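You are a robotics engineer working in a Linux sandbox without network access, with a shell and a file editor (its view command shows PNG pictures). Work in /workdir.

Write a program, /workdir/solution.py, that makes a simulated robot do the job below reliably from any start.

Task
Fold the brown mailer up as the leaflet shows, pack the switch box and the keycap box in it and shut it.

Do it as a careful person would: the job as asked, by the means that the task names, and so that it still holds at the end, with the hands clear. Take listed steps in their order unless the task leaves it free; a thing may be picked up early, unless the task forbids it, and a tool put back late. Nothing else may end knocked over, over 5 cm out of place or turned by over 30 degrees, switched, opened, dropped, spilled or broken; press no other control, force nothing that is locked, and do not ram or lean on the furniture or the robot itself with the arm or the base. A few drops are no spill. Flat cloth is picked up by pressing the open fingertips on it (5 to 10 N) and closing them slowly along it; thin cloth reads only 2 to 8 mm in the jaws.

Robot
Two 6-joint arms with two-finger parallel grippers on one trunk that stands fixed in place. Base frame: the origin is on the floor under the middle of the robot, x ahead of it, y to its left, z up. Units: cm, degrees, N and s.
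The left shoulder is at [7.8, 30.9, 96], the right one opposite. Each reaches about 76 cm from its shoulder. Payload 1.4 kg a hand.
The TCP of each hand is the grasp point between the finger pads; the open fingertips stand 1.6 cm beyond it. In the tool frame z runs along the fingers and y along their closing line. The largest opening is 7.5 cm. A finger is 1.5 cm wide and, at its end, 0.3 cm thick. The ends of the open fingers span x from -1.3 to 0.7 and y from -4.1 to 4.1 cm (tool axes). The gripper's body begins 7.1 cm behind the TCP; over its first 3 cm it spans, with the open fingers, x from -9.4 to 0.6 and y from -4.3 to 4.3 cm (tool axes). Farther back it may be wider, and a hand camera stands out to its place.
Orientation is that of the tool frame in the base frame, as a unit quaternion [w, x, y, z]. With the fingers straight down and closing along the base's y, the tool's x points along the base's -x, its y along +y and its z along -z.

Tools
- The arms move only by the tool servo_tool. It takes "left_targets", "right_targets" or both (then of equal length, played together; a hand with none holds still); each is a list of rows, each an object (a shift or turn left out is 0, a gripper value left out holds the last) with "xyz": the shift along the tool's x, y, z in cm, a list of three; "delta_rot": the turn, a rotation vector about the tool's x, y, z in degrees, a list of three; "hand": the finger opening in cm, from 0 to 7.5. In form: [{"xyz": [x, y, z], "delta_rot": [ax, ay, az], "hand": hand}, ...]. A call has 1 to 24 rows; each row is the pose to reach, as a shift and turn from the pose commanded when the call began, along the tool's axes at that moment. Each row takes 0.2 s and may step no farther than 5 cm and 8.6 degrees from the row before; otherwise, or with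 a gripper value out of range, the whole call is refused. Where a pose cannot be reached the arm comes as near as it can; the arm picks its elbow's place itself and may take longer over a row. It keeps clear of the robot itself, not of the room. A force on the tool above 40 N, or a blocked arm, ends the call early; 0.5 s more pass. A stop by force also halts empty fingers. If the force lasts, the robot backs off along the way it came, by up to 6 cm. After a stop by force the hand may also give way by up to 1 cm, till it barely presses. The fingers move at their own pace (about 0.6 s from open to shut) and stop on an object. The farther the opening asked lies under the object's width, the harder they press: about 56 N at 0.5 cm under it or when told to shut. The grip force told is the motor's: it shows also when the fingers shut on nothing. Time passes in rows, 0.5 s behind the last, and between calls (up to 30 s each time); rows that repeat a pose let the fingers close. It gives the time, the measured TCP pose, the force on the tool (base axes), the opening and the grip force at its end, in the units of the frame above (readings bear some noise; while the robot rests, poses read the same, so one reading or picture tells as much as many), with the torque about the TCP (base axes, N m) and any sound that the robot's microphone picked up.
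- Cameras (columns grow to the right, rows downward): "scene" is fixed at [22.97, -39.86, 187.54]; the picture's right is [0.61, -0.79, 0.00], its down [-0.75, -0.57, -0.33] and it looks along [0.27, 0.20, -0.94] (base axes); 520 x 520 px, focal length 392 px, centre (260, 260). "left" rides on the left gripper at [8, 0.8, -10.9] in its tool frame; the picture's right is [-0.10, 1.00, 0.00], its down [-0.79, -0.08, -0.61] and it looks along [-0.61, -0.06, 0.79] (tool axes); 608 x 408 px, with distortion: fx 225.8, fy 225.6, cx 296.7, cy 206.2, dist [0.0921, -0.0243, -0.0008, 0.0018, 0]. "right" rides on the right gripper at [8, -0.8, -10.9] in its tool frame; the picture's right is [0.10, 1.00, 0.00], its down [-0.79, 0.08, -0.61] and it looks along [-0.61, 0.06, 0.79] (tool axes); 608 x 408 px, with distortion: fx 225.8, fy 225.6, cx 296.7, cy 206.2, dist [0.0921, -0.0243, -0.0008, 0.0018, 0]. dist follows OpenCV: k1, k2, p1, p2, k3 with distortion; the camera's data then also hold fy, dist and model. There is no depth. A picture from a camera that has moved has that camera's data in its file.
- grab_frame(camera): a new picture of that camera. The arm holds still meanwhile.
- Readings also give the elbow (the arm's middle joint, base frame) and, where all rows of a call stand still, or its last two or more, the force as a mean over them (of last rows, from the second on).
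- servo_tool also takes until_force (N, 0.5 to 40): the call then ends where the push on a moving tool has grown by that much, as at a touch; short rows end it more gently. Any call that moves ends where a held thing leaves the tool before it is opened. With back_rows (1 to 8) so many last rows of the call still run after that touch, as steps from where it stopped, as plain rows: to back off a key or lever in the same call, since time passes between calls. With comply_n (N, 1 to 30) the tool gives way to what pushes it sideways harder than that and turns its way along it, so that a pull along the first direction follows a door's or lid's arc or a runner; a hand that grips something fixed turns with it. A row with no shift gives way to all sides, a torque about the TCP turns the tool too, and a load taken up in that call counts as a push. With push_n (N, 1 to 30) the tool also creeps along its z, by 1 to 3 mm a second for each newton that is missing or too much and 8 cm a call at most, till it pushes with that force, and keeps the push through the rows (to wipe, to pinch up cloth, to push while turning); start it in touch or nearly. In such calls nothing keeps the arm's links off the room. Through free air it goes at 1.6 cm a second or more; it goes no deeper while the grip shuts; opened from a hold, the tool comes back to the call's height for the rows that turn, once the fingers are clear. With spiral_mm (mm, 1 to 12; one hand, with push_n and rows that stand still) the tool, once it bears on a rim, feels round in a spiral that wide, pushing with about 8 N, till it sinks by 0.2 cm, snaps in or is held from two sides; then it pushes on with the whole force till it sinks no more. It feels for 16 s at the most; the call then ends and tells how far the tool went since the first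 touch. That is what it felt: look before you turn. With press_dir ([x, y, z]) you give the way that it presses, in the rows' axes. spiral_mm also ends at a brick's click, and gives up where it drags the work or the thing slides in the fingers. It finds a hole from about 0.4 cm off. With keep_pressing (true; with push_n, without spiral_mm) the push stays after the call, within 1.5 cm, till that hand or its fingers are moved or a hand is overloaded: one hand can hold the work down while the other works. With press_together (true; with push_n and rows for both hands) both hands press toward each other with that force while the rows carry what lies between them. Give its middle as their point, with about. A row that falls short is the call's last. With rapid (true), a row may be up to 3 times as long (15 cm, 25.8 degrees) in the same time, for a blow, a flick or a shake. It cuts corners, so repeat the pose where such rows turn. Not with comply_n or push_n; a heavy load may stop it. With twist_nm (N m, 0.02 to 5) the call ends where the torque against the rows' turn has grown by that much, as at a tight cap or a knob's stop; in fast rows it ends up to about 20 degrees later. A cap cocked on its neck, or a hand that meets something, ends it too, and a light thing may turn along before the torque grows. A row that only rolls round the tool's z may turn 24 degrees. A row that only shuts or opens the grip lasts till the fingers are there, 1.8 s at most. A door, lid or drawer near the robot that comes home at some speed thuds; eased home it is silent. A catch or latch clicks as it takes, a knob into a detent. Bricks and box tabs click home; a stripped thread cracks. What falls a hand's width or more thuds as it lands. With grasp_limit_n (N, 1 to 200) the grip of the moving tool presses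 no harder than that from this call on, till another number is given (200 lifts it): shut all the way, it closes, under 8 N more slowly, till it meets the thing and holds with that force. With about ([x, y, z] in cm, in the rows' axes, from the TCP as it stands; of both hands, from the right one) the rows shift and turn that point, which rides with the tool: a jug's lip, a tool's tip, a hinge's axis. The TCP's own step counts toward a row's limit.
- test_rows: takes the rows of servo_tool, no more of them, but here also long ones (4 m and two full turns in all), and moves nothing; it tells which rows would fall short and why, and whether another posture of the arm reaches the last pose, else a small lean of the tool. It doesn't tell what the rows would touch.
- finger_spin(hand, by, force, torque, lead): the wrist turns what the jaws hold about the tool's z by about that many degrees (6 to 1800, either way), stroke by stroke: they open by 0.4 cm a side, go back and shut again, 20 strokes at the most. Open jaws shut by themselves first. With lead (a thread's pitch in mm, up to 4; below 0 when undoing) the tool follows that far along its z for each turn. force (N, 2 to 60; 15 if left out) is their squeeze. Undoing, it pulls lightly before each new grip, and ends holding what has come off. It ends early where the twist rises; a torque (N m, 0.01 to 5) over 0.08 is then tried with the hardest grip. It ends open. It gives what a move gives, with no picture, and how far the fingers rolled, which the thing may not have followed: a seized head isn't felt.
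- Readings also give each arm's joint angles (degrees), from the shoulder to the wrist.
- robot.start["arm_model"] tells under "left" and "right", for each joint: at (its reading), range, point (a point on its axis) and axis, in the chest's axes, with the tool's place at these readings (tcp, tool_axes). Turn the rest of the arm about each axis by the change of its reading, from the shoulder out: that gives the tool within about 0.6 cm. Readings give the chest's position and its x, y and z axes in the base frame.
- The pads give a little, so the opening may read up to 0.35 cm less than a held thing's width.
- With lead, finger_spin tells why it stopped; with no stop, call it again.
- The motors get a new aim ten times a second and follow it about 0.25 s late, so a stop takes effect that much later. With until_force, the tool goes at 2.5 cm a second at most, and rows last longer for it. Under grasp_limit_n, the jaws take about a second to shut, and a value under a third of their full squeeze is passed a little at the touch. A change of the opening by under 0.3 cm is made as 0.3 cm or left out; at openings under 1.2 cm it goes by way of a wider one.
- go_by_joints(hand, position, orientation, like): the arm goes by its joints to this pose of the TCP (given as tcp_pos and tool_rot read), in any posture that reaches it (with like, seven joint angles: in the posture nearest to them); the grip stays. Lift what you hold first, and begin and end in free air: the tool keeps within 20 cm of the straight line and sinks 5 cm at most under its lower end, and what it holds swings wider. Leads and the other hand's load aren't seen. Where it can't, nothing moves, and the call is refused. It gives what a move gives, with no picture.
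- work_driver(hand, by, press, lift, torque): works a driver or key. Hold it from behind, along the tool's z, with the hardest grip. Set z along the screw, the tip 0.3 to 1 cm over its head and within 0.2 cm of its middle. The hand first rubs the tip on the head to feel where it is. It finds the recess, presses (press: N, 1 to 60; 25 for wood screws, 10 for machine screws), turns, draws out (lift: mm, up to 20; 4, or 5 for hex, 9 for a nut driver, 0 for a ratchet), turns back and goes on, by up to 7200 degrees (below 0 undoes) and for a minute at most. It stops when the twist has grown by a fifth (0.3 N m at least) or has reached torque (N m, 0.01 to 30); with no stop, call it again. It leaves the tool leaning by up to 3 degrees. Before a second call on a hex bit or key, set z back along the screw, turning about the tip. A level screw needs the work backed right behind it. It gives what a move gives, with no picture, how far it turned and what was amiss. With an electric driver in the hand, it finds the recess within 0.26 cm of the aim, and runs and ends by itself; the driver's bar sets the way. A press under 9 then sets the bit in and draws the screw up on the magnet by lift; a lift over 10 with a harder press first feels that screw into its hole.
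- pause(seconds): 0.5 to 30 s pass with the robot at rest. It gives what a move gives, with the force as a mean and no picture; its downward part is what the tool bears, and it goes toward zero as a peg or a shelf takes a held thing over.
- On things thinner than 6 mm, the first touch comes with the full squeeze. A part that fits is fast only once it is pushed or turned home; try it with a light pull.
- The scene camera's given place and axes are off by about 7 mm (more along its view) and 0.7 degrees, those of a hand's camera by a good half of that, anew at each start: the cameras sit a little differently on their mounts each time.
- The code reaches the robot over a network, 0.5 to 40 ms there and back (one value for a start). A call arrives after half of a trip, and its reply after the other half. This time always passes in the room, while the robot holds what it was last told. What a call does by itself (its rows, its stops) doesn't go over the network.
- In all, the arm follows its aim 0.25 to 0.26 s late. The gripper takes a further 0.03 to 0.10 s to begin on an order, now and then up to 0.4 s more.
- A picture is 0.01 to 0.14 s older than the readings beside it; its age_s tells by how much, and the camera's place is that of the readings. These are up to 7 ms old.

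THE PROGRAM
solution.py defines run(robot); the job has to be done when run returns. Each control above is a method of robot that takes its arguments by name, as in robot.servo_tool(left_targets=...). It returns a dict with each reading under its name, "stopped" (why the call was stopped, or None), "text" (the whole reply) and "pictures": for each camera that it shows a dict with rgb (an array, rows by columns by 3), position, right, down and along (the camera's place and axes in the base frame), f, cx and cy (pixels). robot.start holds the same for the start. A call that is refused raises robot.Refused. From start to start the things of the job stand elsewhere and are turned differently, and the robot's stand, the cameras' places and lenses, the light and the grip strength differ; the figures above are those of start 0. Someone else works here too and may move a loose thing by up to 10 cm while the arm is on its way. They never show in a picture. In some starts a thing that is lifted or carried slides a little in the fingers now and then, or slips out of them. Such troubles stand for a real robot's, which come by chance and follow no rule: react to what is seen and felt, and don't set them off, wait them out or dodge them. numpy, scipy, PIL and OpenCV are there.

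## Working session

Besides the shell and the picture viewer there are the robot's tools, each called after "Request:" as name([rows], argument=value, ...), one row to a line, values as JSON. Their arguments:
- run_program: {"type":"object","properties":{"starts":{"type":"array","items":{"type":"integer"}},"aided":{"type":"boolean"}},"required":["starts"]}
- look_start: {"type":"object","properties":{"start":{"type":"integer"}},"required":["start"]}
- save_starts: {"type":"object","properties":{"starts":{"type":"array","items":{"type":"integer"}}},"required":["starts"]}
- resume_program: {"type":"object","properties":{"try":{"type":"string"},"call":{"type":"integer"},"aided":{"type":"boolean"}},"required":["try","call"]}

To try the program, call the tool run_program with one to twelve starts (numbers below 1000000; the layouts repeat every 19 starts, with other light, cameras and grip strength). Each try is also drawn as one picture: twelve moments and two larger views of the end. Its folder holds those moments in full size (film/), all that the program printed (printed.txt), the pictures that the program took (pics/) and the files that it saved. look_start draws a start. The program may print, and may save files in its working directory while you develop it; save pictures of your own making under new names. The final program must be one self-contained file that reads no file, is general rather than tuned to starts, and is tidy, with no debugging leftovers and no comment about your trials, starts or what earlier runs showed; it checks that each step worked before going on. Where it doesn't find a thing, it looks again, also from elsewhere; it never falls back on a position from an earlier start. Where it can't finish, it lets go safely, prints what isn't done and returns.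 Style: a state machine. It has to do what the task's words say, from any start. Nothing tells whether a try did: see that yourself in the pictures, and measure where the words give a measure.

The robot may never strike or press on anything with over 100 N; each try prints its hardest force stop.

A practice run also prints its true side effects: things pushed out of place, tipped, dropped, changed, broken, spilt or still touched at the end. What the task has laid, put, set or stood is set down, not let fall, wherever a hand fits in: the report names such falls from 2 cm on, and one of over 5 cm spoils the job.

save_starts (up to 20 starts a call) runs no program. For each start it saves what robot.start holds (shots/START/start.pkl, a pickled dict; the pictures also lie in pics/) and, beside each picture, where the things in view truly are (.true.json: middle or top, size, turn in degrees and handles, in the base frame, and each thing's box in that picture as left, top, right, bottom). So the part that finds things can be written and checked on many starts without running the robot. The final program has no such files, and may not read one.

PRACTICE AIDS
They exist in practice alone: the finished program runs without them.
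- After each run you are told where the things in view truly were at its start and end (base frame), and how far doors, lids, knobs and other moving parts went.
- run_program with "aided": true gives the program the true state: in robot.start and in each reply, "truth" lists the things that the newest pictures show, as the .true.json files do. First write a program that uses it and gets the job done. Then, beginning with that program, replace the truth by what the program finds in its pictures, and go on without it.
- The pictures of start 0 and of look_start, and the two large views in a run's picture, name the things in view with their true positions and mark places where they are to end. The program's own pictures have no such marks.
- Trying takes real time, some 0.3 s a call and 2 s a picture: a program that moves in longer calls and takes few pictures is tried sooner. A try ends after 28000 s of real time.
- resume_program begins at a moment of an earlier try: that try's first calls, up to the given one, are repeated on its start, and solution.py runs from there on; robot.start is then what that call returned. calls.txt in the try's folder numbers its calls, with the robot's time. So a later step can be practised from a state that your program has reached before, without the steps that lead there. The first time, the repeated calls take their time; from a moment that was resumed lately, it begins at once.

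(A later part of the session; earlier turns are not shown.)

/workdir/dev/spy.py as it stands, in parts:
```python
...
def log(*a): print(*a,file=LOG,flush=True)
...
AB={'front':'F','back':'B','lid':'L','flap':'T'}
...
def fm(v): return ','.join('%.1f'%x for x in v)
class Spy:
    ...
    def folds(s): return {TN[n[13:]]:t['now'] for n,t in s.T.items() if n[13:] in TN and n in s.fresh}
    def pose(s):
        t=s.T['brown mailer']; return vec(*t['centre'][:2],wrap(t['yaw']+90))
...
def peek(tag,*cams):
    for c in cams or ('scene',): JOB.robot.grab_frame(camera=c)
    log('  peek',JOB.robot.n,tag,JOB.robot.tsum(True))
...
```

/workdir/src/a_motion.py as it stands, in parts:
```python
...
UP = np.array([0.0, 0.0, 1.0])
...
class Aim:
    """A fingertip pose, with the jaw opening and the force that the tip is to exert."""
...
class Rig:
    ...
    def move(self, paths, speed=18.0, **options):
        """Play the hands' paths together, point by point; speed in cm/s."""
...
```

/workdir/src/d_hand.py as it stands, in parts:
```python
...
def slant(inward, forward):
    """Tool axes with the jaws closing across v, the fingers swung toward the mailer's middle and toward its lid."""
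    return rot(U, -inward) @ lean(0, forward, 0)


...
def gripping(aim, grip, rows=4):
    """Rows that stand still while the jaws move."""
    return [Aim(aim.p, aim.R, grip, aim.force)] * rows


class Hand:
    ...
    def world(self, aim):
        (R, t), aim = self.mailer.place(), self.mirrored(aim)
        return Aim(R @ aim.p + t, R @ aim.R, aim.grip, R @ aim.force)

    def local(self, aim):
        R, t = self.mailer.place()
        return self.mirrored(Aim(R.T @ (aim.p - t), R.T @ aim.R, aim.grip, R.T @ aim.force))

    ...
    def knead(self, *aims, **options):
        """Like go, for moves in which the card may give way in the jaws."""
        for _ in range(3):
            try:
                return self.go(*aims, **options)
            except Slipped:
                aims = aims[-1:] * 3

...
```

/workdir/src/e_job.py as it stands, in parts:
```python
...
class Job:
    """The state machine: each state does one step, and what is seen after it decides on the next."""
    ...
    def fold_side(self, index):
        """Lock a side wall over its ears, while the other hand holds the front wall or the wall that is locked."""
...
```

```bash
cd /workdir && sed -n 431,900p src/e_job.py
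```

```text
        def behind(angle, force=0.0):
            R = slant(*(np.interp(angle, np.arange(0, 151, 30), turns) for turns in (inward, forward)))
            c, s = polar(angle)
            return Aim(hand.on(name, 7.75 * sign, 11.9, -0.5, **{name: angle}), R, 0, (-sign * force * c, -force * s, 0))
        self.approach(hand, behind(min(hand.angle(name), 60) - 25).shifted(vec(0, 5, 7), 0))
        first = min(hand.angle(name), 60) - 25
        hand.go(behind(first).shifted(vec(0, 3, 3)), behind(first), speed=10)
        hand.go(*(behind(angle, np.clip(angle / 50, 0, 2.5)) for angle in np.linspace(first, 155, 12)[1:]), speed=4)
        self.robot.pause(seconds=8)
        hand.go(behind(135, 1), *map(behind, (120, 100, 80)), speed=8)
        hand.go(backed(behind(80), 8))
        hand.expect(20, **{name: 85})
        hand.expect(8, back=75)

    def steady(self, holder, down=0.0):
        """Have a hand hold the front wall upright, with the mailer square on its spot; gives that hand's aim."""
        hold = self.front_grip(91, down=down, aside=True)
        if not holder.holding:
            self.park(self.other(holder))
            self.hold_front(holder, aside=True)
            holder.go(hold.shifted(0))
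            holder.expect(3, front=90)
            self.carry(holder, 0, hold.shifted(0))
        holder.go(hold)
        return hold

    def fold_ears(self, index):
        """Fold in both ears of one side."""
        hand = self.hands[index]
        self.leave(hand)
        self.steady(self.other(hand), 2)
        for wall in ("back", "front"):
            if hand.angle(wall + "_ear") < EAR_IN:
                self.push_ear(hand, wall)
        self.approach(hand, Aim((-2, 15, 12), slant(25, 20), 5))

    def right_back(self, hand):
        """Push the lid till the back wall is upright."""
        def behind(angle, out=0.0):
            R = slant(62, 30)
            return Aim(vec(5.15, 7.3 + out, MID) + rot(V, -angle) @ vec(18.8, 0, -MID) + 3 * R[:, 2] - 0.65 * R[:, 0], R, 0)
        first = min(hand.angle("back") + 0.7 * hand.angle("lid"), 80) - 10
        hand.go(behind(first + 20, 10), behind(first, 7))
        hand.go(behind(first), behind(85), behind(102), speed=8)
        hand.go(behind(80), behind(80, 7), speed=10)
        hand.expect(5, back=85, lid=2)

    def roll_side(self, hand, holder, loose, hold):
        """Raise a side panel, roll it over the ears and down inside, and click its tab home."""
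        def outside(angle):
            bend = max(angle - 90, 0)
            top = min(0.8 * bend, 88)
            r = np.interp(angle, [90, 130, 200, 227, 247], [3.8, 3.2, 3.2, 4, 5.1])
            off = np.interp(angle, [0, 40, 150, 180, 230], [0.8, 0.45, 0.35, 0.1, 0])
            R = slant(np.interp(angle, [0, 40, 90, 180, 220], [45, 44, 30, 5, 0]), np.interp(angle, [0, 40, 90, 130], [5, 12, 30, 38]))
            force = np.interp(angle, [0, 20, 90, 105, 200, 247], [0, 1.2, 1.5, 2.8, 3.2, 2.5])
            return by_finger(hand.on("inner", -0.7, 15.32 + r, -off, outer=angle - bend, top=top, inner=bend - top), R,
                             np.interp(angle, [135, 175, 215, 247], [0, 7, 7, 4]), -1, force * vec(0, -polar(angle)[1], polar(angle)[0]))
        pivot, tilt = vec(0, 21, 0), rot(U, -8)
        under = Aim((0, 23.3, 1.3), slant(44, 5), 0)
        self.approach(hand, Aim((0, 24, 13), slant(44, 5), 0))
        holder.go(Aim(tilt @ (hold.p - pivot) + pivot, tilt @ hold.R, 0), speed=5, settle=True)
        hand.go(under.shifted(2 * UP), settle=True)
        hand.go(under, under.shifted(-4.1 * V), speed=4)
        holder.go(loose.shifted(0), loose, speed=4)
        hand.go(*map(outside, (15, 30, 45, 60, 75, 90)), speed=5)
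        holder.go(hold, speed=4)
        hand.go(*map(outside, (110, 130, 150, 165, 180, 195, 210, 227, 237, 247)), speed=4)
        hand.expect(12, outer=90, top=82, inner=80)
        self.latch(hand)

    def latch(self, hand):
        """Squeeze the double wall and press it down till its tab clicks into the floor."""
        def wall(z, grip, down=0.0):
            return Aim((-0.4, 8.5, z), slant(0, 38), grip, -down * UP)
        hand.holding = True
        for grip in (1.0, 1.05, 0.9, 1.1):
            self.rig.heard = ""
            hand.knead(*gripping(wall(1.9, 2.2), 2.2, 2), *gripping(wall(1.9, grip), grip, 5))
            if "click" not in self.rig.heard:
                hand.knead(wall(0.5, None, 6), speed=2)
            hand.knead(*gripping(wall(1, 2.5), 2.5, 3))
            if "click" in self.rig.heard:
                hand.expect(0, outer=90, top=80, inner=99, front_ear=89.5, back_ear=89.5, front=89.5, back=89.5)
                hand.latched = True
                return
        raise Setback("the side wall's tab doesn't click in")

    def fold_side(self, index):
        """Lock a side wall over its ears, while the other hand holds the front wall or the wall that is locked."""
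        hand = self.hands[index]
        holder = self.other(hand)
        self.leave(hand)
        if holder.latched:
            loose = hold = Aim((0.7, 8.55, 1), slant(0, 36), 0, -2 * UP)
            if not holder.holding:
                self.park(hand)
                self.hold_side(holder)
            holder.go(*gripping(hold, 2, 3), *gripping(hold, 0, 5))
            self.check_pinch(holder, "the side wall", 0.6, 1.2)
        else:
            loose, hold = self.front_grip(82, down=5, aside=True), self.steady(holder, 5)
            self.right_back(hand)
        self.roll_side(hand, holder, loose, hold)
        if holder.latched:
            self.leave(hand)
            self.leave(holder)
            self.park(*self.hands)

    # ------------------------------------------------------------ packing

    def turn(self, yaw):
        """Bring the folded mailer to its spot and a heading by its front wall; each hand works the headings of its own side."""
        grip, clear = self.front_grip(90, r=3.2), Aim((-9, 12, 16), crosswise(28), 2.6)
        for _ in range(2):
            now = self.mailer.pose[2]
            if np.abs((self.mailer.pose - (*self.spot, yaw)) / (3, 3, 7)).max() < 1:
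                return
            hand = self.left if (now if abs(now) > 15 else yaw + now) > 0 else self.right
            self.park(self.other(hand))
            self.approach(hand, clear, backed(grip.shifted(0, 2.6), 9))
            hand.go(backed(grip.shifted(0, 2.6), 4.5), settle=True)
            hand.holding = True
            hand.go(grip.shifted(0), *gripping(grip, 0), speed=7)
            self.check_pinch(hand, "the front wall")
            self.carry(hand, yaw * (hand.sign * yaw > 0), grip)
            self.leave(hand)
            hand.go(clear)

    def pack(self, index):
        """Turn the mailer so that the wrist clears its lid, and lay a box in its middle."""
        box, hand = self.boxes[index], self.hands[index]
        self.turn(hand.sign * TURN)
        self.park(self.other(hand))
        self.pick(box, hand)
        hand.travel(self.box_grip(box, box.pose, 7), speed=12)
        below = BOARD + box.HEIGHT * sum(other.packed for other in self.boxes)

        def over(u, v, z, tilt):
            return Aim((u, v, z + 0.85), rot(V, -tilt) @ crosswise(22))
        self.approach(hand, over(-6, 14, 9, 15), over(-2, 4, 9, 15))
        self.check_box(box, hand)
        hand.go(over(0, 0, 7.5, 8), settle=True)
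        self.set_down(box, hand, hand.world(over(0, 0, below, 5)))
        box.packed = True
        hand.go(over(-3, 4, 11, 15), over(-6, 14, 13, 15))

    # ------------------------------------------------------------ the lid

    def hold_side(self, hand):
        def wall(grip, z, u=-2.2, down=0.0):
            return Aim((u, 8.5, z), slant(0, 48), grip, -down * UP)
        self.approach(hand, wall(3.2, 12, -6))
        hand.go(wall(3.2, 8, -3.5), settle=True)
        hand.holding = True
        hand.go(wall(3.2, 4.2), *gripping(wall(0, 4.2), 0), wall(0, 4.2, down=3), speed=8)
        self.check_pinch(hand, "the side wall", 0.6, 1.2)

    def hold_lid(self, hand):
        """Pinch the lid from the side, reaching across its flat wing."""
        def lid(v, grip, lift=0.0):
            angle = hand.angle("lid")
            return Aim(hand.on("lid", 13.7 + lift, v, MID, lid=angle), rot(V, -angle) @ crosswise(70), grip)
        self.approach(hand, lid(19, 5, 3))
        hand.go(lid(13.5, 5), settle=True)
        hand.holding = True
        hand.go(lid(6.3, 5), *gripping(lid(6.3, 0), 0), speed=8)
        self.check_pinch(hand, "the lid")
        hand.expect(3, lid=0)
        hand.go(lid(6.3, 0), speed=4)

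    def brace(self, hand, hold):
        """Set the mailer square, and have the other hand take this hold on it unless it has one."""
        holder = self.other(hand)
        if not holder.holding:
            self.leave(hand)
            self.turn(0)
            self.park(hand)
            hold(holder)

    @staticmethod
    def wing_grip(hand, angle, grip=0):
        lid = hand.angle("lid")
        return Aim(hand.on("wing", 14.4, 10.1, MID, wing=angle), rot(V, 1 - lid) @ lean(angle - 90, 74, angle - 90), grip)

    def hold_wing(self, hand):
        """Pinch a wing, coming along it from its edge."""
        self.approach(hand, backed(self.wing_grip(hand, min(hand.angle("wing"), 92), 4), 11))
        grip = self.wing_grip(hand, min(hand.angle("wing"), 92), 4)
        hand.go(backed(grip, 5), settle=True)
        hand.holding = True
        hand.go(grip, *gripping(grip, 0), speed=8)
        self.check_pinch(hand, "the wing")

    def bend_wing(self, index):
        """Swing a wing in, to break its crease."""
        hand = self.hands[index]
        self.brace(hand, self.hold_side)
        self.hold_wing(hand)
        hand.go(*(self.wing_grip(hand, angle) for angle in np.linspace(hand.angle("wing"), 100, 9)[1:]), speed=4)
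        self.robot.pause(seconds=8)
        hand.go(self.wing_grip(hand, 80), self.wing_grip(hand, 58), speed=8)
        self.leave(hand)
        hand.expect(8, wing=57)

    def squash_wing(self, index):
        """Sweep a bent wing round with one finger and press it flat on the lid, so that it springs back to about square."""
        hand, R = self.hands[index], crosswise(70)

        def sweep(angle, force=0.0):
            p, ahead = (hand.on("wing", 14.8, 10.7, -0.6, wing=a) for a in (angle, angle + 1))
            return by_finger(p, R, 5, -1, force * unit(ahead - p))

        def astride(grip, behind, force=0.0):
            return by_finger(hand.on("wing", 14.8, 10, MID, wing=180) + behind * U, R, grip, 1, -force * V)
        self.brace(hand, self.hold_side)
        self.approach(hand, sweep(hand.angle("wing")).shifted(vec(0, 8.5, 2), 5))
        start = hand.angle("wing")
        hand.go(sweep(start).shifted(2.5 * V), settle=True)
        for angle in np.linspace(start, 135, 5):
            hand.push(sweep(angle, min(0.5 + (angle - start) / 15, 3.5)))
        hand.go(astride(4, 0.5, 3.5), astride(3, 0.3, 3.5), speed=4)
        hand.relax()
        hand.go(*(astride(grip, 0.1, 3 * min(grip, 1)) for grip in (2, 1, 0.5, 0, 0, 0)))
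        self.check_pinch(hand, "the lid and its wing", 0.35, 1.0)
        self.robot.pause(seconds=4)
        hand.knead(*(astride(grip, 0.6) for grip in (1.5, 3, 4.5, 6, 7, 7)))
        hand.go(astride(7, 0.6).shifted(7 * V), astride(7, 0.6).shifted(vec(0, 13, 3)), speed=12)
        hand.expect(4, wing=101)
        self.look(hand)

    def bend_flap(self):
        """Pinch the tuck flap from the side and swing it over."""
        hand = self.right

        def flap(angle, lid, grip=0, force=0.0):
            return Aim(hand.on("flap", 23.6, 4.4, MID, flap=angle, lid=lid), rot(V, 2 - angle - lid) @ crosswise(66), grip, (force, 0, 0))
        self.brace(hand, self.hold_lid)
        self.approach(hand, backed(flap(hand.angle("flap"), hand.angle("lid"), 4), 12))
        start, lid = hand.angle("flap"), hand.angle("lid")
        hand.go(backed(flap(start, lid, 4), 7), settle=True)
        hand.go(flap(start, lid, 4), *gripping(flap(start, lid), 0), speed=8)
        self.check_pinch(hand, "the tuck flap")
        hand.go(*(flap(angle, -angle / 12, force=min(angle / 20, 2)) for angle in np.linspace(start, 102, 8)[1:]), speed=4)
        self.robot.pause(seconds=12)
        hand.go(flap(85, -4), flap(60, 0), *gripping(flap(60, 0), 3, 3), backed(flap(60, 0, 3), 8), speed=8)
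        hand.expect(6, flap=52)

    @staticmethod
    def tucking(hand, angle, force=0.0):
        """The aim of a hand whose nearer finger bears on the flap, with the other one behind the lid."""
        R = crosswise(56)
        return by_finger(hand.on("flap", 24.7, 1, flap=angle) - 0.7 * R[:, 0], R, 5, -1, force * rot(V, -angle) @ -U)

    def tuck(self, hand, most):
        """Push the flap down to past square."""
        self.approach(hand, self.tucking(hand, hand.angle("flap")).shifted(vec(0, 7, 4), 5))
        start = hand.angle("flap")
        hand.go(self.tucking(hand, start).shifted(2.5 * UP), settle=True)
        for angle in np.linspace(start, most, 4):
            hand.push(self.tucking(hand, angle, min(0.5 + (angle - start) / 14, 4)))

    def set_flap(self):
        """Hold the flap well over for a while, so that it gives more easily when the lid is shut."""
        hand = self.right
        self.brace(hand, self.hold_lid)
        self.tuck(hand, 120)
        self.robot.pause(seconds=12)
        hand.relax()
        hand.go(self.tucking(hand, 90), self.tucking(hand, 60), self.tucking(hand, 60).shifted(vec(0, 7, 4)), speed=10)
        hand.expect(6, flap=73)
        self.look(hand)
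        self.flap_set = hand.angle("flap") > 62

    @staticmethod
    def cage(hand, lid, behind, ahead, torque):
        """The aim of a hand with one fingertip on the lid and the other on the tucked flap, each so far from its crease."""
        back, front = hand.on("lid", 11 + behind, 1, lid=lid), hand.on("flap", 20.93 + ahead, 1, lid=lid, flap=114)
        du, _, dz = back - front
        R = rot(V, np.degrees(np.arctan2(-dz, du))) @ crosswise(56)
        force = rot(V, -lid) @ (torque / behind * -U + 3.3 * rot(V, -114) @ -U)
        return by_finger(back - 0.7 * R[:, 0], R, np.hypot(du, dz), 1, force)

    def shut(self):
        """Tuck the flap in with one finger while the other brings the lid down, and press it home."""
        hand = self.left
        self.leave(self.right)
        self.turn(0)
        self.park(self.right)
        self.tuck(hand, 112)
        rest = min(hand.angle("lid"), 60)
        for lid in np.linspace(rest, 69, 2 + int((69 - rest) / 10)):
            behind = min(np.interp(lid, [0, 33, 66], [8.8, 6.8, 6.2]), np.interp(rest, [20, 45], [9, 4.2]))
            hand.push(self.cage(hand, lid, behind, np.interp(lid, [58, 69], [3.5, 2.9]), min(8 + 2.5 * (lid - rest), 41)), speed=3)
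        hand.relax()
        for lid, pitch, gap, force in ((72, -20, 5.6, 3.5), (80, -10, 7.4, 3.5), (92, 0, 7.4, 7)):
            R = rot(V, pitch * (behind > 5)) @ crosswise(56)
            hand.knead(by_finger(hand.on("lid", 11 + behind, 1, lid=lid) - 0.7 * R[:, 0], R, gap, 1, -force * UP), speed=3)
        self.robot.pause(seconds=6)
        hand.expect(18, lid=88, flap=84)
        hand.go(hand.here().shifted(vec(0, 3, 6)), Aim((-6, 14, 14), slant(25, 25), 7))
        self.look(hand)

    # ------------------------------------------------------------ after a setback

    def withdraw(self, hand):
        """Get a hand out of whatever it was doing; a box in its jaws goes back to where it was taken from."""
        hand.relax()
        box, here = hand.box, hand.arm.pose()
        if box and box.fits(hand.arm.gap):
            high = max(here.p[2] - box.base, 10 * (np.linalg.norm(here.p[:2] - box.pose[:2]) > 2))
            hand.travel(Aim((*here.p[:2], box.base + high), here.R), self.box_grip(box, box.pose, high), speed=10)
            self.set_down(box, hand, self.box_grip(box, box.pose, -0.1))
        elif box:
            self.rig.move({hand.name: gripping(here, min(max(hand.arm.gap, box.width) + 0.7, 7.5))}, grasp_limit_n=200)
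            hand.box = None
            hand.travel(here.shifted(8 * UP))
        elif np.linalg.norm(here.p - hand.mirrored(PARK).p) > 3 and here.p[2] < TABLE + 24:
            hand.holding = True
            self.leave(hand)
            hand.travel(hand.arm.goal.shifted(np.clip(TABLE + 20 - hand.arm.goal.p[2], 0, 10) * UP))

    def clear_hands(self):
        for hand in sorted(self.hands, key=lambda hand: hand.holding):
            self.withdraw(hand)
        self.park(*self.hands)

    def recover(self):
        """Let go of everything, and see afresh how the mailer lies."""
        self.clear_hands()
        if self.spot is None:
            return ("survey",)
        self.overlook(self.tries[self.state])
        for name in HANDS:
            self.rig.anchor(name)
        self.look(*self.hands, slack=(3, 3, 10))
        self.park(*self.hands)

    def unsettle(self, name, index=0):
        """Doubt the creases that a step may have left at any angle."""
        hand = self.hands[index]
        for crease in self.WORKED.get(name, ()):
            if not (hand.latched and crease in ("outer", "top", "inner", "front_ear", "back_ear")):
                hand.expect(22, **{crease: np.clip(hand.angle(crease), 25, 45 if crease in ("outer", "top", "inner") else 75)})

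    # ------------------------------------------------------------ the state machine

    def next_state(self):
        """The first step that isn't done, by what is known of the mailer and the boxes."""
        mailer, fold = self.mailer, self.mailer.fold
        if not self.cleared:
            return ("clear_table",)
        if not (self.left.latched and self.right.latched):
            if fold["front"] < 18:
                off = np.abs(mailer.pose - (*self.spot, -5) - (0.5, 0, 0))
                return ("place",) if (off > (3, 4, 15)).any() else ("lift_front",)
            if fold["back"] < 55:
                return ("fold_front",) if fold["front"] < 62 else ("fold_back",)
            for index, hand in enumerate(self.hands):
                if min(hand.angle("front_ear"), hand.angle("back_ear")) < EAR_IN:
                    return ("fold_ears", index)
            return ("fold_side", int(not self.right.latched))
        for index, box in enumerate(self.boxes):
            if not box.packed:
                return ("pack", index)
        if fold["lid"] > 83:
            return None
        if not self.flap_set:
            return ("bend_flap",) if fold["flap"] < 35 else ("set_flap",)
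        for index in (1, 0):
            wing = self.hands[index].angle("wing")
            if wing < 87:
                return ("bend_wing", index) if wing < 35 else ("squash_wing", index)
        return ("shut",)

    def step(self):
        state = name, *arguments = self.state
        self.tries[state] = self.tries.get(state, 0) + 1
        if self.tries[state] > self.TRIES.get(name, 4):
            self.state = None
            return
        try:
            self.state = getattr(self, name)(*arguments) or self.next_state()
        except (Setback, Blocked, self.robot.Refused) as trouble:
            print(f"{name}: {trouble}")
            self.unsettle(*state)
            self.state = ("recover",)

    def left_undone(self):
        undone = [] if self.left.latched and self.right.latched else ["the mailer isn't folded up"]
        undone += [f"the {box.name} isn't packed" for box in self.boxes if not box.packed]
        return undone + ([] if self.mailer.fold["lid"] > 83 else ["the mailer isn't shut"])

    def run(self):
        while self.state:
            self.step()
        for _ in range(3):
            try:
                self.clear_hands()
                break
            except (Setback, Blocked, self.robot.Refused) as trouble:
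                print(f"clearing the hands: {trouble}")
        undone = self.left_undone()
        print("Not done: " + "; ".join(undone) if undone else "Done: the mailer is folded, packed and shut.")


def run(robot):
    Job(robot).run()
```

```bash
cd /workdir && cat dev/spy.py dev/mk dev/lg dev/tr dev/sub.py; dev/lg 095
```

```text
import pickle,io,traceback,copy,time,sys
LOG=open('log.txt','w')
def log(*a): print(*a,file=LOG,flush=True)
_print=print
def print(*a,**k):
    if not k: _print('  SAY',JOB.robot.n,*a,file=LOG,flush=True)
    _print(*a,**k)
np.set_printoptions(suppress=True,linewidth=200,precision=1)
TN={'front wall':'front','back wall':'back','lid':'lid','tuck flap':'flap'}
for _s,_t in (('left','+'),('right','-')):
    TN.update({f'{_s} outer wall':'outer'+_t,f'{_s} wall top':'top'+_t,f'{_s} inner wall':'inner'+_t,f'{_s} front ear':'front_ear'+_t,f'{_s} back ear':'back_ear'+_t,f'{_s} lid wing':'wing'+_t})
AB={'front':'F','back':'B','lid':'L','flap':'T'}
for _t in '+-': AB.update({'outer'+_t:'o'+_t,'top'+_t:'t'+_t,'inner'+_t:'i'+_t,'front_ear'+_t:'fe'+_t,'back_ear'+_t:'be'+_t,'wing'+_t:'w'+_t})
def fm(v): return ','.join('%.1f'%x for x in v)
class Spy:
    def __init__(s,r,n=0):
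        s.r=r; s.n=n; s.start=r.start; s.Refused=r.Refused; s.T={}; s.note(r.start); s.shown={}; s.pics=[]; s.trace=open('trace.txt','w')
    def note(s,r):
        for t in r.get('truth') or []: s.T[t['name']]=t
        if r.get('truth'): s.fresh={t['name'] for t in r['truth']}
    def folds(s): return {TN[n[13:]]:t['now'] for n,t in s.T.items() if n[13:] in TN and n in s.fresh}
    def pose(s):
        t=s.T['brown mailer']; return vec(*t['centre'][:2],wrap(t['yaw']+90))
    def tsum(s,full=False):
        t=s.T.get('brown mailer')
        if not t: return ''
        o=f"M{t['centre'][0]},{t['centre'][1]},{wrap(t['yaw']+90):.0f}"+(f" t{t['tilt']}" if t['tilt'] else '')
        for k,v in sorted(s.folds().items()):
            if abs(v-s.shown.get(k,0))>1.6 or full and abs(v)>1.6 and k[:3] not in('top',): o+=f" {AB[k]}={v:.0f}"; s.shown[k]=v
        return o
    def __getattr__(s,k):
        f=getattr(s.r,k)
        def g(**a):
            s.n+=1; r=f(**a); s.note(r)
            if k=='grab_frame': s.pics.append((s.n,a['camera']))
            odd=[l[:150] for l in r['text'].split('\n') if not l.startswith(('left_','right_','time_s','chest','left joints allow','right joints allow','stops so far','taken','grasp limit','The grip')) and l]
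            if odd: log('  call',s.n,odd)
            fr=sys._getframe(1); nm=[]
            while fr:
                if isinstance(fr.f_locals.get('self'),Job) and fr.f_code.co_name in Job.__dict__ and fr.f_code.co_name not in('step','run'): nm.append(f'{fr.f_code.co_name}:{fr.f_lineno}')
                fr=fr.f_back
            o=''
            if k=='servo_tool':
                for h in JOB.hands:
                    if h.name+'_targets' in a:
                        arm=copy.copy(h.arm); arm.read(r); p=h.local(arm.pose()).p
                        o+=f" {h.name[0]}({fm(p)}) e({fm(p-h.here().p)}) g{arm.gap:.2f}"
                        if FORCE:
                            Jm=arm.fk(arm.q)[2][:3]; w=1/(arm.STIFFNESS*arm.PLAY)
                            ff=np.linalg.lstsq(Jm.T*w[:,None],w*arm.STIFFNESS*(arm.q_goal-arm.q+arm.effort),rcond=None)[0]+arm.goal.force
                            o+=f" f({fm(h.local(Aim(p,np.eye(3),0,ff)).force)})"
            print(s.n,nm[0] if nm else '',k[:4] if k!='servo_tool' else '',o,s.tsum(),file=s.trace,flush=True)
            if k=='pause' and PEEK: peek('pause')
            return r
        return g
PEEK=0; FORCE=0
_correct=Arm.correct
def correct(a):
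    log('  corr',a.name[0],JOB.robot.n,'e',' '.join('%.2f'%x for x in np.degrees(a.q_goal-a.q)),'lead',fm(a.lead)); _correct(a)
if 0: Arm.correct=correct
def peek(tag,*cams):
    for c in cams or ('scene',): JOB.robot.grab_frame(camera=c)
    log('  peek',JOB.robot.n,tag,JOB.robot.tsum(True))
CLS=dict(Job=Job,Rig=Rig,Arm=Arm,Aim=Aim,Hand=Hand,Sight=Sight,Eye=Eye,View=View,Mailer=Mailer,Box=Box)
def dumps(o):
    b=io.BytesIO(); p=pickle.Pickler(b); p.persistent_id=lambda x: 'robot' if isinstance(x,Spy) else x.__name__ if isinstance(x,type) and x.__name__ in CLS else None
    p.dump(o); return b.getvalue()
def loads(b,robot=None):
    u=pickle.Unpickler(io.BytesIO(b)); u.persistent_load=lambda k: robot if k=='robot' else CLS[k]; return u.load()
_track=Sight.track
def track(S,m,views,slack):
    spy=JOB.robot; rec=dumps(dict(m=m,slack=slack,eyes=S.eyes,pics=spy.pics[-len(views):],pose=spy.T and spy.pose()+getattr(S,"OFF",0),fold=spy.folds(),state=JOB.state)); t0=time.time()
    q=_track(S,m,views,slack); o=f"  look {spy.n} {''.join(v.eye.arm.name[0] for v in views)} q{q:.2f}"
    if spy.T:
        open(f'look{spy.n:03d}.pk','wb').write(rec)
        d=m.pose-spy.pose()-getattr(S,'OFF',0); d[2]=wrap(d[2]); bad=np.abs(d/(.8,.8,3)).max()>1; o+=f" d{fm(d)}"+'!'*int(bad)
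        if bad and CHEAT: m.pose=spy.pose()+getattr(S,'OFF',0)
        for c,v in spy.folds().items():
            e=m.fold[c]-v
            if abs(e)>5: o+=f" {AB[c]}{m.fold[c]:.0f}/{v:.0f}"+'!'*int(abs(e)>9)
            if abs(e)>9 and CHEAT: m.fold[c]=v; m.doubt.setdefault(c,5)
        if CHEAT: q=max(q,.9)
    else: o+=' '+fm(m.pose)+''.join(f' {AB[c]}{m.fold[c]:.0f}' for c in m.doubt if m.doubt[c]>2)
    log(o); return q
Sight.track=track
_find=Sight.find_box
def find(S,box,views):
    p=_find(S,box,views); t=JOB.robot.T.get(box.name)
    log('  box',JOB.robot.n,box.name[:3],None if p is None else fm(p) if not t else 'd'+fm([*(p[:2]-t['centre'][:2]),(p[2]-t['yaw']+90)%180-90])); return p
Sight.find_box=find
_fit=Sight.fit
def fit(S,m,views,*a,**k):
    q=_fit(S,m,views,*a,**k)
    if k.get('learn'):
        if JOB.robot.T: S.OFF=m.pose-JOB.robot.pose(); S.OFF[2]=wrap(S.OFF[2]); log('  off',fm(S.OFF))
        log('  calib',len(views),'q%.2f'%q,'pose',fm(m.pose),'sway',fm(10*np.percentile([np.linalg.norm(v.eye.pose(v.q)[1]-v.t) for v in views],[50,100])),'mm',fm(np.percentile([np.degrees(np.linalg.norm(log_rot(v.eye.pose(v.q)[0]@v.R.T))) for v in views],[50,100])),'deg')
        log('   ',*[fm(np.degrees(e.arm.offset))+' mount '+fm(e.error[:3]*10) for e in S.eyes.values()])
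    elif k.get('sway',1)>5 and q<.75: log('  weak',JOB.robot.n,round(q,2))
    return q
Sight.fit=fit
_step=Job.step
def step(J):
    spy=J.robot; log('==',*J.state,'call',spy.n,'t%.0f'%J.rig.reply['time_s'],spy.tsum(True))
    if J.state[0]!='calibrate': open(f'st{spy.n:03d}.st','wb').write(dumps((J,spy.n,spy.T)))
    if J.state[0]==UNTIL: J.state=None; return
    _step(J)
Job.step=step
def run(robot):
    global JOB
    spy=Spy(robot)
    if STATE:
        JOB,spy.n,T=loads(STATE,spy); spy.T={**T,**spy.T}; JOB.rig.reply=robot.start; [h.__dict__.setdefault('box',None) for h in JOB.hands]; JOB.__dict__.setdefault('flap_set',JOB.mailer.fold['flap']>65)
    else: JOB=Job(spy)
    try: globals().get('XP',Job.run)(JOB); log('END',spy.n,spy.tsum(True),*[f"{b.name[:3]} {fm(spy.T[b.name]['centre'])}" for b in JOB.boxes if b.name in spy.T])
    except Exception as e:
        log('FAIL',spy.n,type(e).__name__,str(e)[:150],[f'{f.name}:{f.lineno}' for f in traceback.extract_tb(e.__traceback__)[4:]],spy.tsum(True))
        for c in ('left','right','scene'): robot.grab_frame(camera=c)
#!/bin/bash
# mk CHEAT UNTIL [statefile] [experiment]
cd /workdir; cat src/[a-z]_*.py dev/spy.py $4 > solution.py
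python3 - "$@" >> solution.py <<'P'
import sys
a=sys.argv[1:]+['']*3
print('CHEAT=',int(a[0] or 0)); print('UNTIL=',repr(a[1])); print('STATE=',open(a[2],'rb').read() if a[2] else None)
P
python3 -m py_compile solution.py
#!/usr/bin/env python3
# lg PREFIX : one compact line per run
import sys,glob,re
for R in sorted(glob.glob(f'/workdir/runs/{sys.argv[1]}*')):
    o=[];L=open(R+'/log.txt').read().split('\n')
    for l in L:
        if l.startswith('=='):
            m=re.match(r'== (\w+) ?(\d)? ?call (\d+)',l); o.append(''.join(w[:2] for w in m[1].split('_'))+(m[2] or '')+'@'+m[3])
        elif 'SAY' in l: o.append('<'+l.split(None,1)[1][:70]+'>')
        elif l.startswith(('END','FAIL')): o.append(l[:200])
        elif re.match(r'  look.* d[-0-9.,]+!',l):
            m=re.match(r'  look (\d+) \w+ (q\S+) (d\S+)',l)
            if not o[-1].startswith('!'+m[1]): o.append('!'+m[1]+m[2]+m[3][:-1])
    print(R[14:],' '.join(o)[:int((sys.argv+[900])[2])])
#!/bin/bash
# tr RUN FROM TO : compact trace
cd /workdir; R=$(ls -d runs/*$1* | tail -1); awk -v a=${2:-0} -v b=${3:-9999} '$1>=a&&$1<=b' $R/trace.txt | grep -v -E "go_b" | sed -E 's/ f\([^)]*\)//g; s/ +/ /g; s/-0\.0/0/g; s/0\.0/0/g' | awk '{m=""; for(i=1;i<=NF;i++) if($i~/^M/){m=$i; if(m==p) $i=""; p=m} print}' | sed -E 's/ +/ /g' | grep -v -E "grab $" | cut -c1-130
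def sub(f,a,b):
    f={'a':'src/a_motion.py','b':'src/b_model.py','c':'src/c_vision.py','d':'src/d_hand.py','e':'src/e_job.py','spy':'dev/spy.py'}.get(f,f)
    s=open(f).read(); assert s.count(a)==1,(f,a,s.count(a)); open(f,'w').write(s.replace(a,b))
def redef(f,name,new):
    """replace method `name` (4-space indent) by new text"""
    import re
    f={'a':'src/a_motion.py','b':'src/b_model.py','c':'src/c_vision.py','d':'src/d_hand.py','e':'src/e_job.py'}.get(f,f)
    s=open(f).read(); m=list(re.finditer(r'(    @staticmethod\n)?    def '+name+r'\(.*?\n(?=\n?(    def |    @|    # --|\n\S|\n\n|\Z))',s,re.S)); assert len(m)==1,(name,len(m))
    m=m[0]; open(f,'w').write(s[:m.start()]+new.strip('\n')+'\n'+s[m.end():])
095_start0 su@0 ca@3 clta@30 pl@48 lifr@59 fofr@83 foba@100 foea0@133 foea1@163 fosi1@193 <222 fold_side: the side wall's tab doesn't click in> re@222 !232q0.20d6.3,0.5,1.4 fosi1@233 <268 fold_side: the side wall's tab doesn't click in> re@268 fosi1@279 <318 fold_side: the side wall's tab doesn't click in> re@318 fosi1@329 <366 fold_side: the side wall's tab doesn't click in> re@366 fosi1@377 <378 Not done: the mailer isn't folded up; the switch box isn't packed;> END 378 M46.2,0.2,1 fe-=72 i-=53 swi 47.9,31.9,74.8 key 46.2,-34.2,74.8
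095_start11 su@0 ca@3 clta@30 pl@47 !58q0.25d2.0,-0.7,7.6 pl@58 lifr@69 fofr@93 foba@113 foea0@144 foea1@173 fosi1@203 <231 fold_side: the side wall's tab doesn't click in> re@231 !241q0.14d0.3,1.3,-0.9 <241 recover: the mailer isn't to be seen> re@241 !247q0.11d-0.7,1.4,-0.6 <247 recover: the mailer isn't to be seen> re@247 !253q0.17d1.2,1.3,-0.7 <253 recover: the mailer isn't to be seen> re@253 !259q0.14d0.3,1.2,-0.9 <259 recover: the mailer isn't to be seen> re@259 !265q0.10d-0.1,1.8,-0.4 <265 recover: the mailer isn't to be seen> re@265 !271q0.12d-0.3,2.0,-0.8 <271 recover: the mailer isn't to be seen> re@271 !277q0.17d1.1,1.2,-0.6 <277 recover: the mailer isn't to be seen> re@277 !283q0.10d-0.0,2.1,0.1 <283 recover: the mailer isn't to be seen> re@283 !289q0.12d0.4,1.5,-0.9 <289 recover: the mailer isn't to be seen> re@289 !295q0.12d-0.4,1.3,-1.0 <295 recover: the mailer isn't to be seen> re@29
095_start16 su@0 ca@3 clta@30 pl@30 lifr@43 fofr@69 foba@86 foea0@121 foea1@150 fosi1@182 fosi0@203 pa0@227 pa1@266 befl@310 sefl@343 bewi1@358 sqwi1@368 bewi0@387 sqwi0@404 <419 squash_wing: the jaws read 0.34 cm at the lid and its wing> re@419 sh@430 <465 Done: the mailer is folded, packed and shut.> END 465 M47.4,0.5,4 fe+=89 fe-=90 i+=99 i-=101 o+=90 o-=90 w+=92 swi 47.6,0.4,75.1 key 47.5,0.4,76.8
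095_start2 su@0 ca@3 clta@30 pl@51 lifr@65 fofr@91 foba@108 foea0@155 foea1@184 fosi1@214 fosi0@236 pa0@259 pa1@294 befl@339 sefl@364 bewi1@377 sqwi1@387 bewi0@407 sqwi0@427 sh@446 <484 Done: the mailer is folded, packed and shut.> END 484 M45.5,6.7,2 be+=90 T=88 F=89 fe+=90 i+=99 L=91 o+=90 w+=101 swi 45.5,7.0,75.1 key 45.4,6.2,76.8
095_start4 su@0 ca@3 clta@30 pl@63 lifr@75 fofr@99 foba@119 foea0@149 foea1@177 fosi1@207 fosi0@231 pa0@252 !276q0.00d-6.4,9.1,-44.6 <276 pack: the mailer isn't to be seen> re@276 !291q0.03d-7.0,9.4,-54.3 pa0@292 !323q0.00d-4.2,8.8,-48.6 !326q0.03d-8.4,5.6,-44.6 !329q0.08d-5.2,-1.6,-101.5 <329 pack: the mailer isn't to be seen> re@329 !341q0.26d-5.3,-1.7,-94.0 pa0@342 !347q0.22d-3.1,-0.6,-27.0 !350q0.05d-3.3,-0.5,-9.2 !353q0.39d-1.8,-1.7,-0.5 <353 pack: the mailer doesn't stay where it was seen> re@353 <354 recover: stopped in row 8 (left hand): the arm was blocked; the co> re@354 !362q0.93d-0.7,-1.2,-0.4 pa0@363 !368q0.27d-3.1,-0.5,4.6 !371q0.75d0.7,-2.5,0.3 <374 pack: the jaws read 0.00 cm at the front wall> re@374 !383q0.91d-0.7,-1.4,-0.6 pa0@384 !389q0.84d-1.9,-1.1,-0.7 <394 pack: the jaws read 0.00 cm at the front wall> re@394 !403q0.91d-0.6,-1.2,-1.0 pa0@404 !409q0.95d0.1,-2.2,0.2 <412 pack: 
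095_start8 su@0 ca@3 clta@30 pl@63 lifr@77 fofr@102 foba@120 foea0@150 foea1@180 fosi1@210 fosi0@234 <261 fold_side: the side wall's tab doesn't click in> re@261 fosi0@272 <281 fold_side: stopped in row 4 (right hand): the force on the tool pa> re@281 fosi0@290 pa0@317 !343q0.02d-4.4,8.7,-54.0 !346q0.00d-8.7,4.6,-31.0 !349q0.11d-6.5,-0.2,-36.9 <349 pack: the mailer doesn't stay where it was seen> re@349 <350 recover: left hand out of reach, approached as far as the arm can:> re@350 <360 recover: the switch box rests on something> re@360 <369 recover: the switch box rests on something> re@369 <378 recover: the switch box rests on something> re@378 <379 recover: left hand out of reach, approached as far as the arm can:> re@379 <388 recover: the switch box rests on something> re@388 <391 recover: stopped in row 1 (left hand): the arm was blocked; the co> re@391 <392 recover: left hand out of reach, ap
```

```bash
cd /workdir && dev/tr 095_start0 193 232; echo; dev/tr 095_start16 182 227
```

```text
193 look:878 grab M46.8,1.1,1
194 steady:1291 l(-5.2,4.5,3.0) e(-0.1,0,-0.2) g0.23 M46.7,1.1,1
195 right_back:1310 r(17.1,12.3,15.0) e(-0.1,0,0) g00 
196 right_back:1311 r(4.0,5.7,17.9) e(0.5,0.4,0.4) g00 M46.7,1.2,1 t2 B=93 L=8
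197 right_back:1312 r(10.4,12.4,17.3) e(-0.3,0.1,-0.3) g00 B=86 L=1
198 approach:899 r(0,24.0,13.0) e(0,0,0) g00 M46.7,1.3,1
201 roll_side:1329 l(-5.1,5.4,5.3) e(0,0.3,-0.1) g0.23 M46.6,1.7,1 t10 B=84 F=85 o+=4
202 roll_side:1329 l(-5.1,5.2,5.3) e(0,0.1,-0.1) g0.23 t11
203 roll_side:1330 r(0,23.6,3.3) e(0,0.3,0) g00 t11
204 roll_side:1330 r(0,23.3,3.2) e(0,0,-0.1) g00 t11
205 roll_side:1331 r(-0.1,19.2,1.1) e(-0.1,0,-0.2) g00 t11
206 roll_side:1332 l(-5.8,4.7,2.9) e(-0.2,0.2,-0.2) g0.23 M46.5,1.6,1 F=83 i-=4 o+=1 o-=8 t-=5
207 roll_side:1333 r(-0.5,9.1,10.8) e(0.2,-0.3,0.4) g00 fe-=88 i-=7 o-=81 t-=8
208 roll_side:1334 l(-5.4,4.8,2.9) e(-0.3,0.3,-0.2) g0.23 M46.5,1.6,2 F=92
209 roll_side:1335 r(-0.6,8.3,1.7) e(0.1,0.2,0.4) g4.07 M46.5,1.6,1 fe-=89 i-=89 o-=89 t-=75
210 latch:1346 r(-0.6,8.2,1.7) e(-0.2,-0.3,-0.2) g0.95 M46.4,1.3,1 i-=110 t-=69
211 latch:1348 r(-0.5,8.2,1.1) e(-0.1,-0.3,0.6) g0.99 
212 latch:1349 r(-0.3,8.4,1.2) e(0.1,-0.1,0.2) g2.47 i-=104
213 latch:1346 r(-0.3,8.2,1.9) e(0.1,-0.3,0) g1.03 i-=110
214 latch:1348 r(-0.4,8.1,0.9) e(0,-0.4,0.4) g1.03 
215 latch:1349 r(-0.2,8.3,1.2) e(0.2,-0.2,0.2) g2.55 M46.4,1.3,0 i-=105
216 latch:1346 r(-0.3,8.1,1.9) e(0.1,-0.4,0) g0.84 i-=112
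217 latch:1346 r(-0.4,8.1,1.9) e(0,-0.4,0) g0.84 M46.3,1.3,0
218 latch:1348 r(-0.5,8.1,1.6) e(-0.1,-0.4,1.1) g0.84 M46.3,1.3,1
219 latch:1349 r(-0.3,8.2,1.8) e(0.1,-0.3,0.8) g2.55 M46.3,1.3,0 i-=103 t-=67
220 latch:1346 r(-0.2,8.2,2.0) e(0.2,-0.3,0.1) g1.06 M46.3,1.2,0 i-=110 t-=68
221 latch:1348 r(-0.5,8.2,1.0) e(-0.1,-0.3,0.5) g1.06 M46.4,1.3,0
222 latch:1349 r(-0.3,8.2,1.2) e(0.1,-0.3,0.2) g2.47 M46.3,1.2,0 i-=105
223 leave:915 l(-4.1,10.6,12.2) e(0.9,-0.6,1.6) g2.51 M46.4,0.4,0 fe+=92 i-=99 t-=66
224 withdraw:1588 l(-4.9,11.2,21.7) e(0.1,0,1.7) g2.51 M46.3,0.4,0
225 leave:915 r(-6.8,8.8,8.7) e(-0.2,0.3,-0.2) g4.83 M39.6,-1.5,1 t8 F=88 i-=84 o-=85 t-=52
226 withdraw:1588 r(-6.7,8.8,18.7) e(-0.2,0.3,-0.2) g4.83 M39.4,-1.4,1 t8
227 park:907 l(-12.1,34.5,21.8) e(0.6,0.1,-0.2) g7.49 r(-13.7,35.7,22.1) e(-0.1,0,0.1) g7.49 M39.8,-1.7,3 fe-=82 i-=65 o-=49 t-=41
228 overlook:920 l(-13.0,16.9,29.7) e(-0.1,0.6,0.7) g7.49 r(-13.4,17.7,29.0) e(0,0.1,0) g7.49 be-=87 F=85

182 look:878 grab M46.6,0.9,1
183 steady:1291 l(-4.9,5.0,3.0) e(0.2,0.5,-0.2) g0.23 M46.7,0.9,2
184 right_back:1310 r(17.2,12.6,15.2) e(0,0.3,0.2) g00 M46.6,0.9,2
185 right_back:1311 r(3.9,5.4,17.8) e(0.5,0.2,0.3) g00 M46.6,1.0,2 t2 B=93 F=93 L=8
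186 right_back:1312 r(10.6,12.5,17.7) e(0,0.2,0.2) g00 B=86 F=91 L=2
187 approach:899 r(0,24.1,13.1) e(0,0.1,0.1) g00 
190 roll_side:1329 l(-5.1,5.5,5.2) e(0,0.4,-0.2) g0.23 M46.2,0.7,2 t10 B=84 F=84 o+=4
191 roll_side:1329 l(-4.8,5.1,5.5) e(0.3,0,0.1) g0.23 M46.7,0.5,2 t12 F=82 t+=2
192 roll_side:1329 l(-4.9,5.1,5.5) e(0.2,0,0.1) g0.23 t12
193 roll_side:1329 l(-4.9,5.1,5.5) e(0.2,0,0.1) g0.23 M46.6,0.5,2 t12
194 roll_side:1330 r(0.1,23.1,3.5) e(0.1,-0.2,0.2) g00 t12
195 roll_side:1330 r(0,23.3,3.4) e(0,0,0.1) g00 t12
196 roll_side:1331 r(-0.2,19.2,1.2) e(-0.2,0,-0.1) g00 t12
197 roll_side:1332 l(-5.8,4.8,2.9) e(-0.2,0.3,-0.2) g0.23 M46.3,0.7,3 i-=6 o+=1 o-=11 t-=6
198 roll_side:1333 r(-0.6,9.0,10.6) e(0.1,-0.4,0.2) g00 be-=88 fe-=88 o-=85
199 roll_side:1334 l(-5.3,4.8,2.9) e(-0.2,0.3,-0.2) g0.23 B=82 F=91
200 roll_side:1335 r(-0.8,8.4,1.3) e(-0.1,0.4,0) g4.05 M46.3,0.6,3 i-=77 o-=89 t-=86
201 latch:1346 r(-0.7,8.5,1.5) e(-0.3,0,-0.4) g1.03 M46.3,0.5,2 i-=107 t-=72
202 latch:1348 r(-0.8,8.4,0.7) e(-0.4,-0.1,0.2) g1.03 M46.2,0.5,2 i-=98 t-=81
203 latch:1349 r(-0.5,9.0,0.9) e(-0.1,0.5,-0.1) g2.55 B=88
204 leave:915 l(-4.8,11.3,10.4) e(0.1,0.1,-0.1) g2.52 
205 fold_side:1366 r(0.1,8.6,0.7) e(-0.6,0.1,-0.3) g0.85 M46.3,0.5,2
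206 approach:899 l(-0.1,24.2,13.1) e(-0.1,0.2,0.1) g00 
209 roll_side:1329 r(0.5,9.0,2.5) e(-0.2,0.2,-0.2) g0.85 M46.4,0.1,2 t7
210 roll_side:1329 r(0.8,8.9,2.8) e(0.1,0.1,0.1) g0.85 M46.8,0.3,2 t8
211 roll_side:1330 l(-0.1,23.4,3.3) e(-0.1,0.1,0) g00 t8
212 roll_side:1331 l(-0.1,19.1,1.4) e(-0.1,-0.1,0.1) g00 t8 i-=101
213 roll_side:1332 r(0.6,8.7,0.8) e(-0.1,0.1,-0.2) g0.85 M46.8,0.2,2 t1 i+=7 o+=8 t+=8
214 roll_side:1333 l(-0.7,9.1,10.6) e(0,-0.3,0.2) g00 M46.6,0.2,3 t1 F=86 fe+=88 o+=82 t+=12
215 roll_side:1334 r(0.5,8.7,0.8) e(-0.2,0.1,-0.2) g0.85 t1
216 roll_side:1335 l(-0.7,8.6,1.5) e(0,0.6,0.2) g4.04 M46.5,0.4,3 i+=71 o+=89 t+=92
217 latch:1346 l(-0.8,8.3,1.7) e(-0.4,-0.2,-0.2) g2.08 M46.3,0.7,3 t1 i+=84 t+=83
218 latch:1346 l(-0.6,8.7,1.9) e(-0.2,0.2,0) g1.08 M46.5,0.7,3 t1 i+=108 t+=70
219 latch:1346 l(-0.6,8.6,1.8) e(-0.2,0.1,-0.1) g0.97 M46.5,0.6,3 t+=72
220 latch:1348 l(-0.5,8.7,0.6) e(-0.1,0.2,0.1) g0.97 M46.4,0.6,3 i+=100 t+=80
221 latch:1349 l(-0.1,8.7,1.0) e(0.3,0.2,0) g2.48 M46.4,0.5,3
222 latch:1346 l(-0.1,8.5,1.8) e(0.3,0,-0.1) g1.06 M46.4,0.6,3
223 latch:1348 l(-0.5,8.6,0.6) e(-0.1,0.1,0.1) g1.06 i+=99
224 latch:1349 l(-0.2,8.9,0.8) e(0.2,0.4,-0.2) g2.48 M46.4,0.4,3
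225 leave:915 l(-6.4,8.7,8.9) e(0.2,0.2,0) g4.77 F=88
226 leave:915 r(-4.9,8.2,10.2) e(0.3,-0.4,1.1) g3.15 t-=79
227 park:907 l(-11.7,35.5,21.7) e(0.3,0.2,-0.3) g7.47 r(-13.8,34.6,21.7) e(0,-0.1,-0.3) g7.46 
```

```bash
cd /workdir && ls runs/095_start0 | head -30; ls start0 start0/pics; ls runs | tail -20; ls tmp | head -50
```

```text
calls.txt
film
film.png
log.txt
look053.pk
look059.pk
look062.pk
look067.pk
look075.pk
look083.pk
look086.pk
look100.pk
look103.pk
look109.pk
look117.pk
look133.pk
look137.pk
look147.pk
look155.pk
look163.pk
look168.pk
look177.pk
look185.pk
look193.pk
look200.pk
look232.pk
look237.pk
look248.pk
look278.pk
look283.pk
start0:
pics

start0/pics:
000_left.json
000_left.png
000_right.json
000_right.png
000_scene.json
000_scene.png
081_start14
082_start14
083_start14
084_start14
085_start14
086_start14
087_start14
088_start14
089_start14
090_start14
091_start14
092_start14
093_start14
094_start14
095_start0
095_start11
095_start16
095_start2
095_start4
095_start8
D.pkl
a.png
b.png
c.png
c1.py
c2.py
c3.py
c4.py
c5.py
c6.py
c_vision.bak
col.py
d.png
e.py
e_keep.py
ed.py
f.py
fix.py
geo.py
lay.py
lay2.py
mock
rect.py
rows.npy
s1.py
s2.py
s3.py
s4.py
t.py
t1.py
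x.py
xp.py
```

```bash
cd /workdir && cat > tmp/xp.py <<'E'
def ang(J,tag=''):
    f=J.robot.folds(); s='-' if J.state[1] else '+'
    h=J.hands[J.state[1]]
    log('  A',J.robot.n,tag,' '.join(f"{AB[k]}{f.get(k,np.nan):.0f}" for k in ('outer'+s,'top'+s,'inner'+s,'back','front','back_ear'+s,'front_ear'+s)),'p',fm(h.local(h.arm.pose()).p),'g%.2f'%h.arm.gap,'N',J.rig.reply[h.name+'_grip_force'],J.rig.heard)
def latch(self, hand):
    def wall(z, grip, down=0.0):
        return Aim((-0.4, 8.5, z), slant(0, 38), grip, -down * UP)
    hand.holding = True
    self.rig.heard=''
    ang(self,'rolled')
    for g in (3,2.2,1.6):
        hand.knead(*gripping(wall(1.9, g), g, 2)); ang(self,g)
    for N in (5,8):
        self.rig.move({hand.name:[hand.world(a) for a in gripping(wall(1.9,0),0,6)]},grasp_limit_n=N); ang(self,f'N{N}')
        for down in (6,9,12,15,18):
            hand.knead(wall(0.9, None, down), speed=2); ang(self,f'd{down}')
            if self.rig.heard or hand.local(hand.arm.pose()).p[2]<0.75: break
        hand.knead(wall(0.9,None,0))
        hand.knead(*gripping(wall(1, 1.6), 1.6, 3)); ang(self,'open')
        if self.rig.heard: break
        hand.knead(wall(1.9,1.6))
    peek('end','left','right')
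Job.latch=latch
def XP(J):
    J.fold_side(1)
E
dev/mk 0 "" runs/095_start0/st193.st tmp/xp.py
```

```text
(no output)
```

Request:
resume_program(try="095_start0", call=193, aided=true)

```text
start 0: the program ran to its end; ended at 407 s after 40 calls; force stops 0; side effects: mailer front is still touched; mailer right inner is still touched; picture: runs/096_start0/film.png
truly, at the start (base frame, cm): brown mailer middle [44.0, -6.3, 74.1], turned -85.0 degrees; switch box middle [48.4, 21.3, 74.8], turned -147.0 degrees; brown mailer inside top [44.4, -6.3, 74.3], turned -85.0 degrees; keycap box middle [46.2, -34.2, 74.8], turned 161.0 degrees; screen spray middle [39.0, 40.6, 79.5], turned -90.0 degrees; air blower middle [38.5, 47.3, 79.8], turned -90.0 degrees; red lens brush middle [38.0, 53.8, 78.8], turned -90.0 degrees; putty pot middle [47.5, 43.3, 76.9], turned -90.0 degrees; lens fluid bottle middle [48.0, 50.3, 77.4], turned -90.0 degrees; swab tube middle [47.0, 55.6, 78.5], turned -90.0 degrees; folded teal t-shirt middle [51.4, -57.6, 76.9], turned -89.0 degrees; folded black t-shirt middle [53.1, -57.1, 74.9], turned -91.0 degrees; cleaning caddy middle [48.3, 47.8, 75.2], turned -90.0 degrees; brown mailer left inner wall middle [42.3, 11.7, 74.1], turned to -0.0 degrees (shut 90.0, open 0.0); brown mailer right inner wall middle [45.7, -24.4, 74.1], turned to -0.0 degrees (shut 90.0, open 0.0); brown mailer left wall top middle [42.6, 8.6, 74.1], turned to -0.0 degrees (shut 90.0, open 0.0)
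truly, at the end (base frame, cm): brown mailer middle [46.4, 1.1, 74.2], turned -89.0 degrees; switch box middle [47.9, 31.9, 74.8], turned -176.0 degrees; keycap box middle [46.2, -34.2, 74.8], turned 161.0 degrees; brown mailer right outer wall middle [46.5, -7.7, 77.1], turned to 89.7 degrees (shut 90.0, open 0.0); brown mailer right inner wall middle [46.5, -6.9, 77.4], turned to 106.6 degrees (shut 90.0, open 0.0); brown mailer right front ear middle [43.7, -7.4, 76.9], turned to 89.5 degrees (shut 90.0, open 0.0); brown mailer right wall top middle [46.5, -7.4, 80.1], turned to 69.8 degrees (shut 90.0, open 0.0); brown mailer left front ear middle [43.4, 9.2, 76.9], turned to 99.5 degrees (shut 90.0, open 0.0); brown mailer right back ear middle [49.8, -7.4, 77.2], turned to 89.4 degrees (shut 90.0, open 0.0); brown mailer front wall middle [41.3, 1.0, 77.0], turned to 91.2 degrees (shut 90.0, open 0.0); brown mailer left back ear middle [49.6, 9.6, 77.2], turned to 91.6 degrees (shut 90.0, open 0.0); brown mailer left outer wall middle [46.3, 12.8, 74.2], turned to 0.8 degrees (shut 90.0, open 0.0); brown mailer back wall middle [51.9, 1.2, 77.1], turned to 83.3 degrees (shut 90.0, open 0.0); brown mailer right lid wing middle [52.8, -8.6, 85.0], turned to 1.0 degrees (shut 90.0, open 0.0); brown mailer lid middle [52.8, 1.2, 84.9], turned to 1.1 degrees (shut 90.0, open 0.0); brown mailer left inner wall middle [46.2, 19.2, 74.4], turned to 1.3 degrees (shut 90.0, open 0.0)
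truly, parts that move: brown mailer left inner wall turns from 90 (shut) to 0 (open) degrees: -0 at the start, -0 to 1.5 on the way, 1.3 at the end; brown mailer right inner wall turns from 90 (shut) to 0 (open) degrees: -0 at the start, -0 to 110.6 on the way, 106.6 at the end; brown mailer left wall top turns from 90 (shut) to 0 (open) degrees: -0 at the start, -0.1 to 1.8 on the way, 1.2 at the end; brown mailer right front ear turns from 90 (shut) to 0 (open) degrees: -0 at the start, -14.7 to 121.8 on the way, 89.5 at the end; brown mailer front wall turns from 90 (shut) to 0 (open) degrees: 0 at the start, 0 to 143.5 on the way, 91.2 at the end; brown mailer right outer wall turns from 90 (shut) to 0 (open) degrees: -0 at the start, -0 to 90 on the way, 89.7 at the end; brown mailer right wall top turns from 90 (shut) to 0 (open) degrees: -0 at the start, -0 to 83.4 on the way, 69.8 at the end; brown mailer left front ear turns from 90 (shut) to 0 (open) degrees: -0 at the start, -17.3 to 168.1 on the way, 99.5 at the end
```

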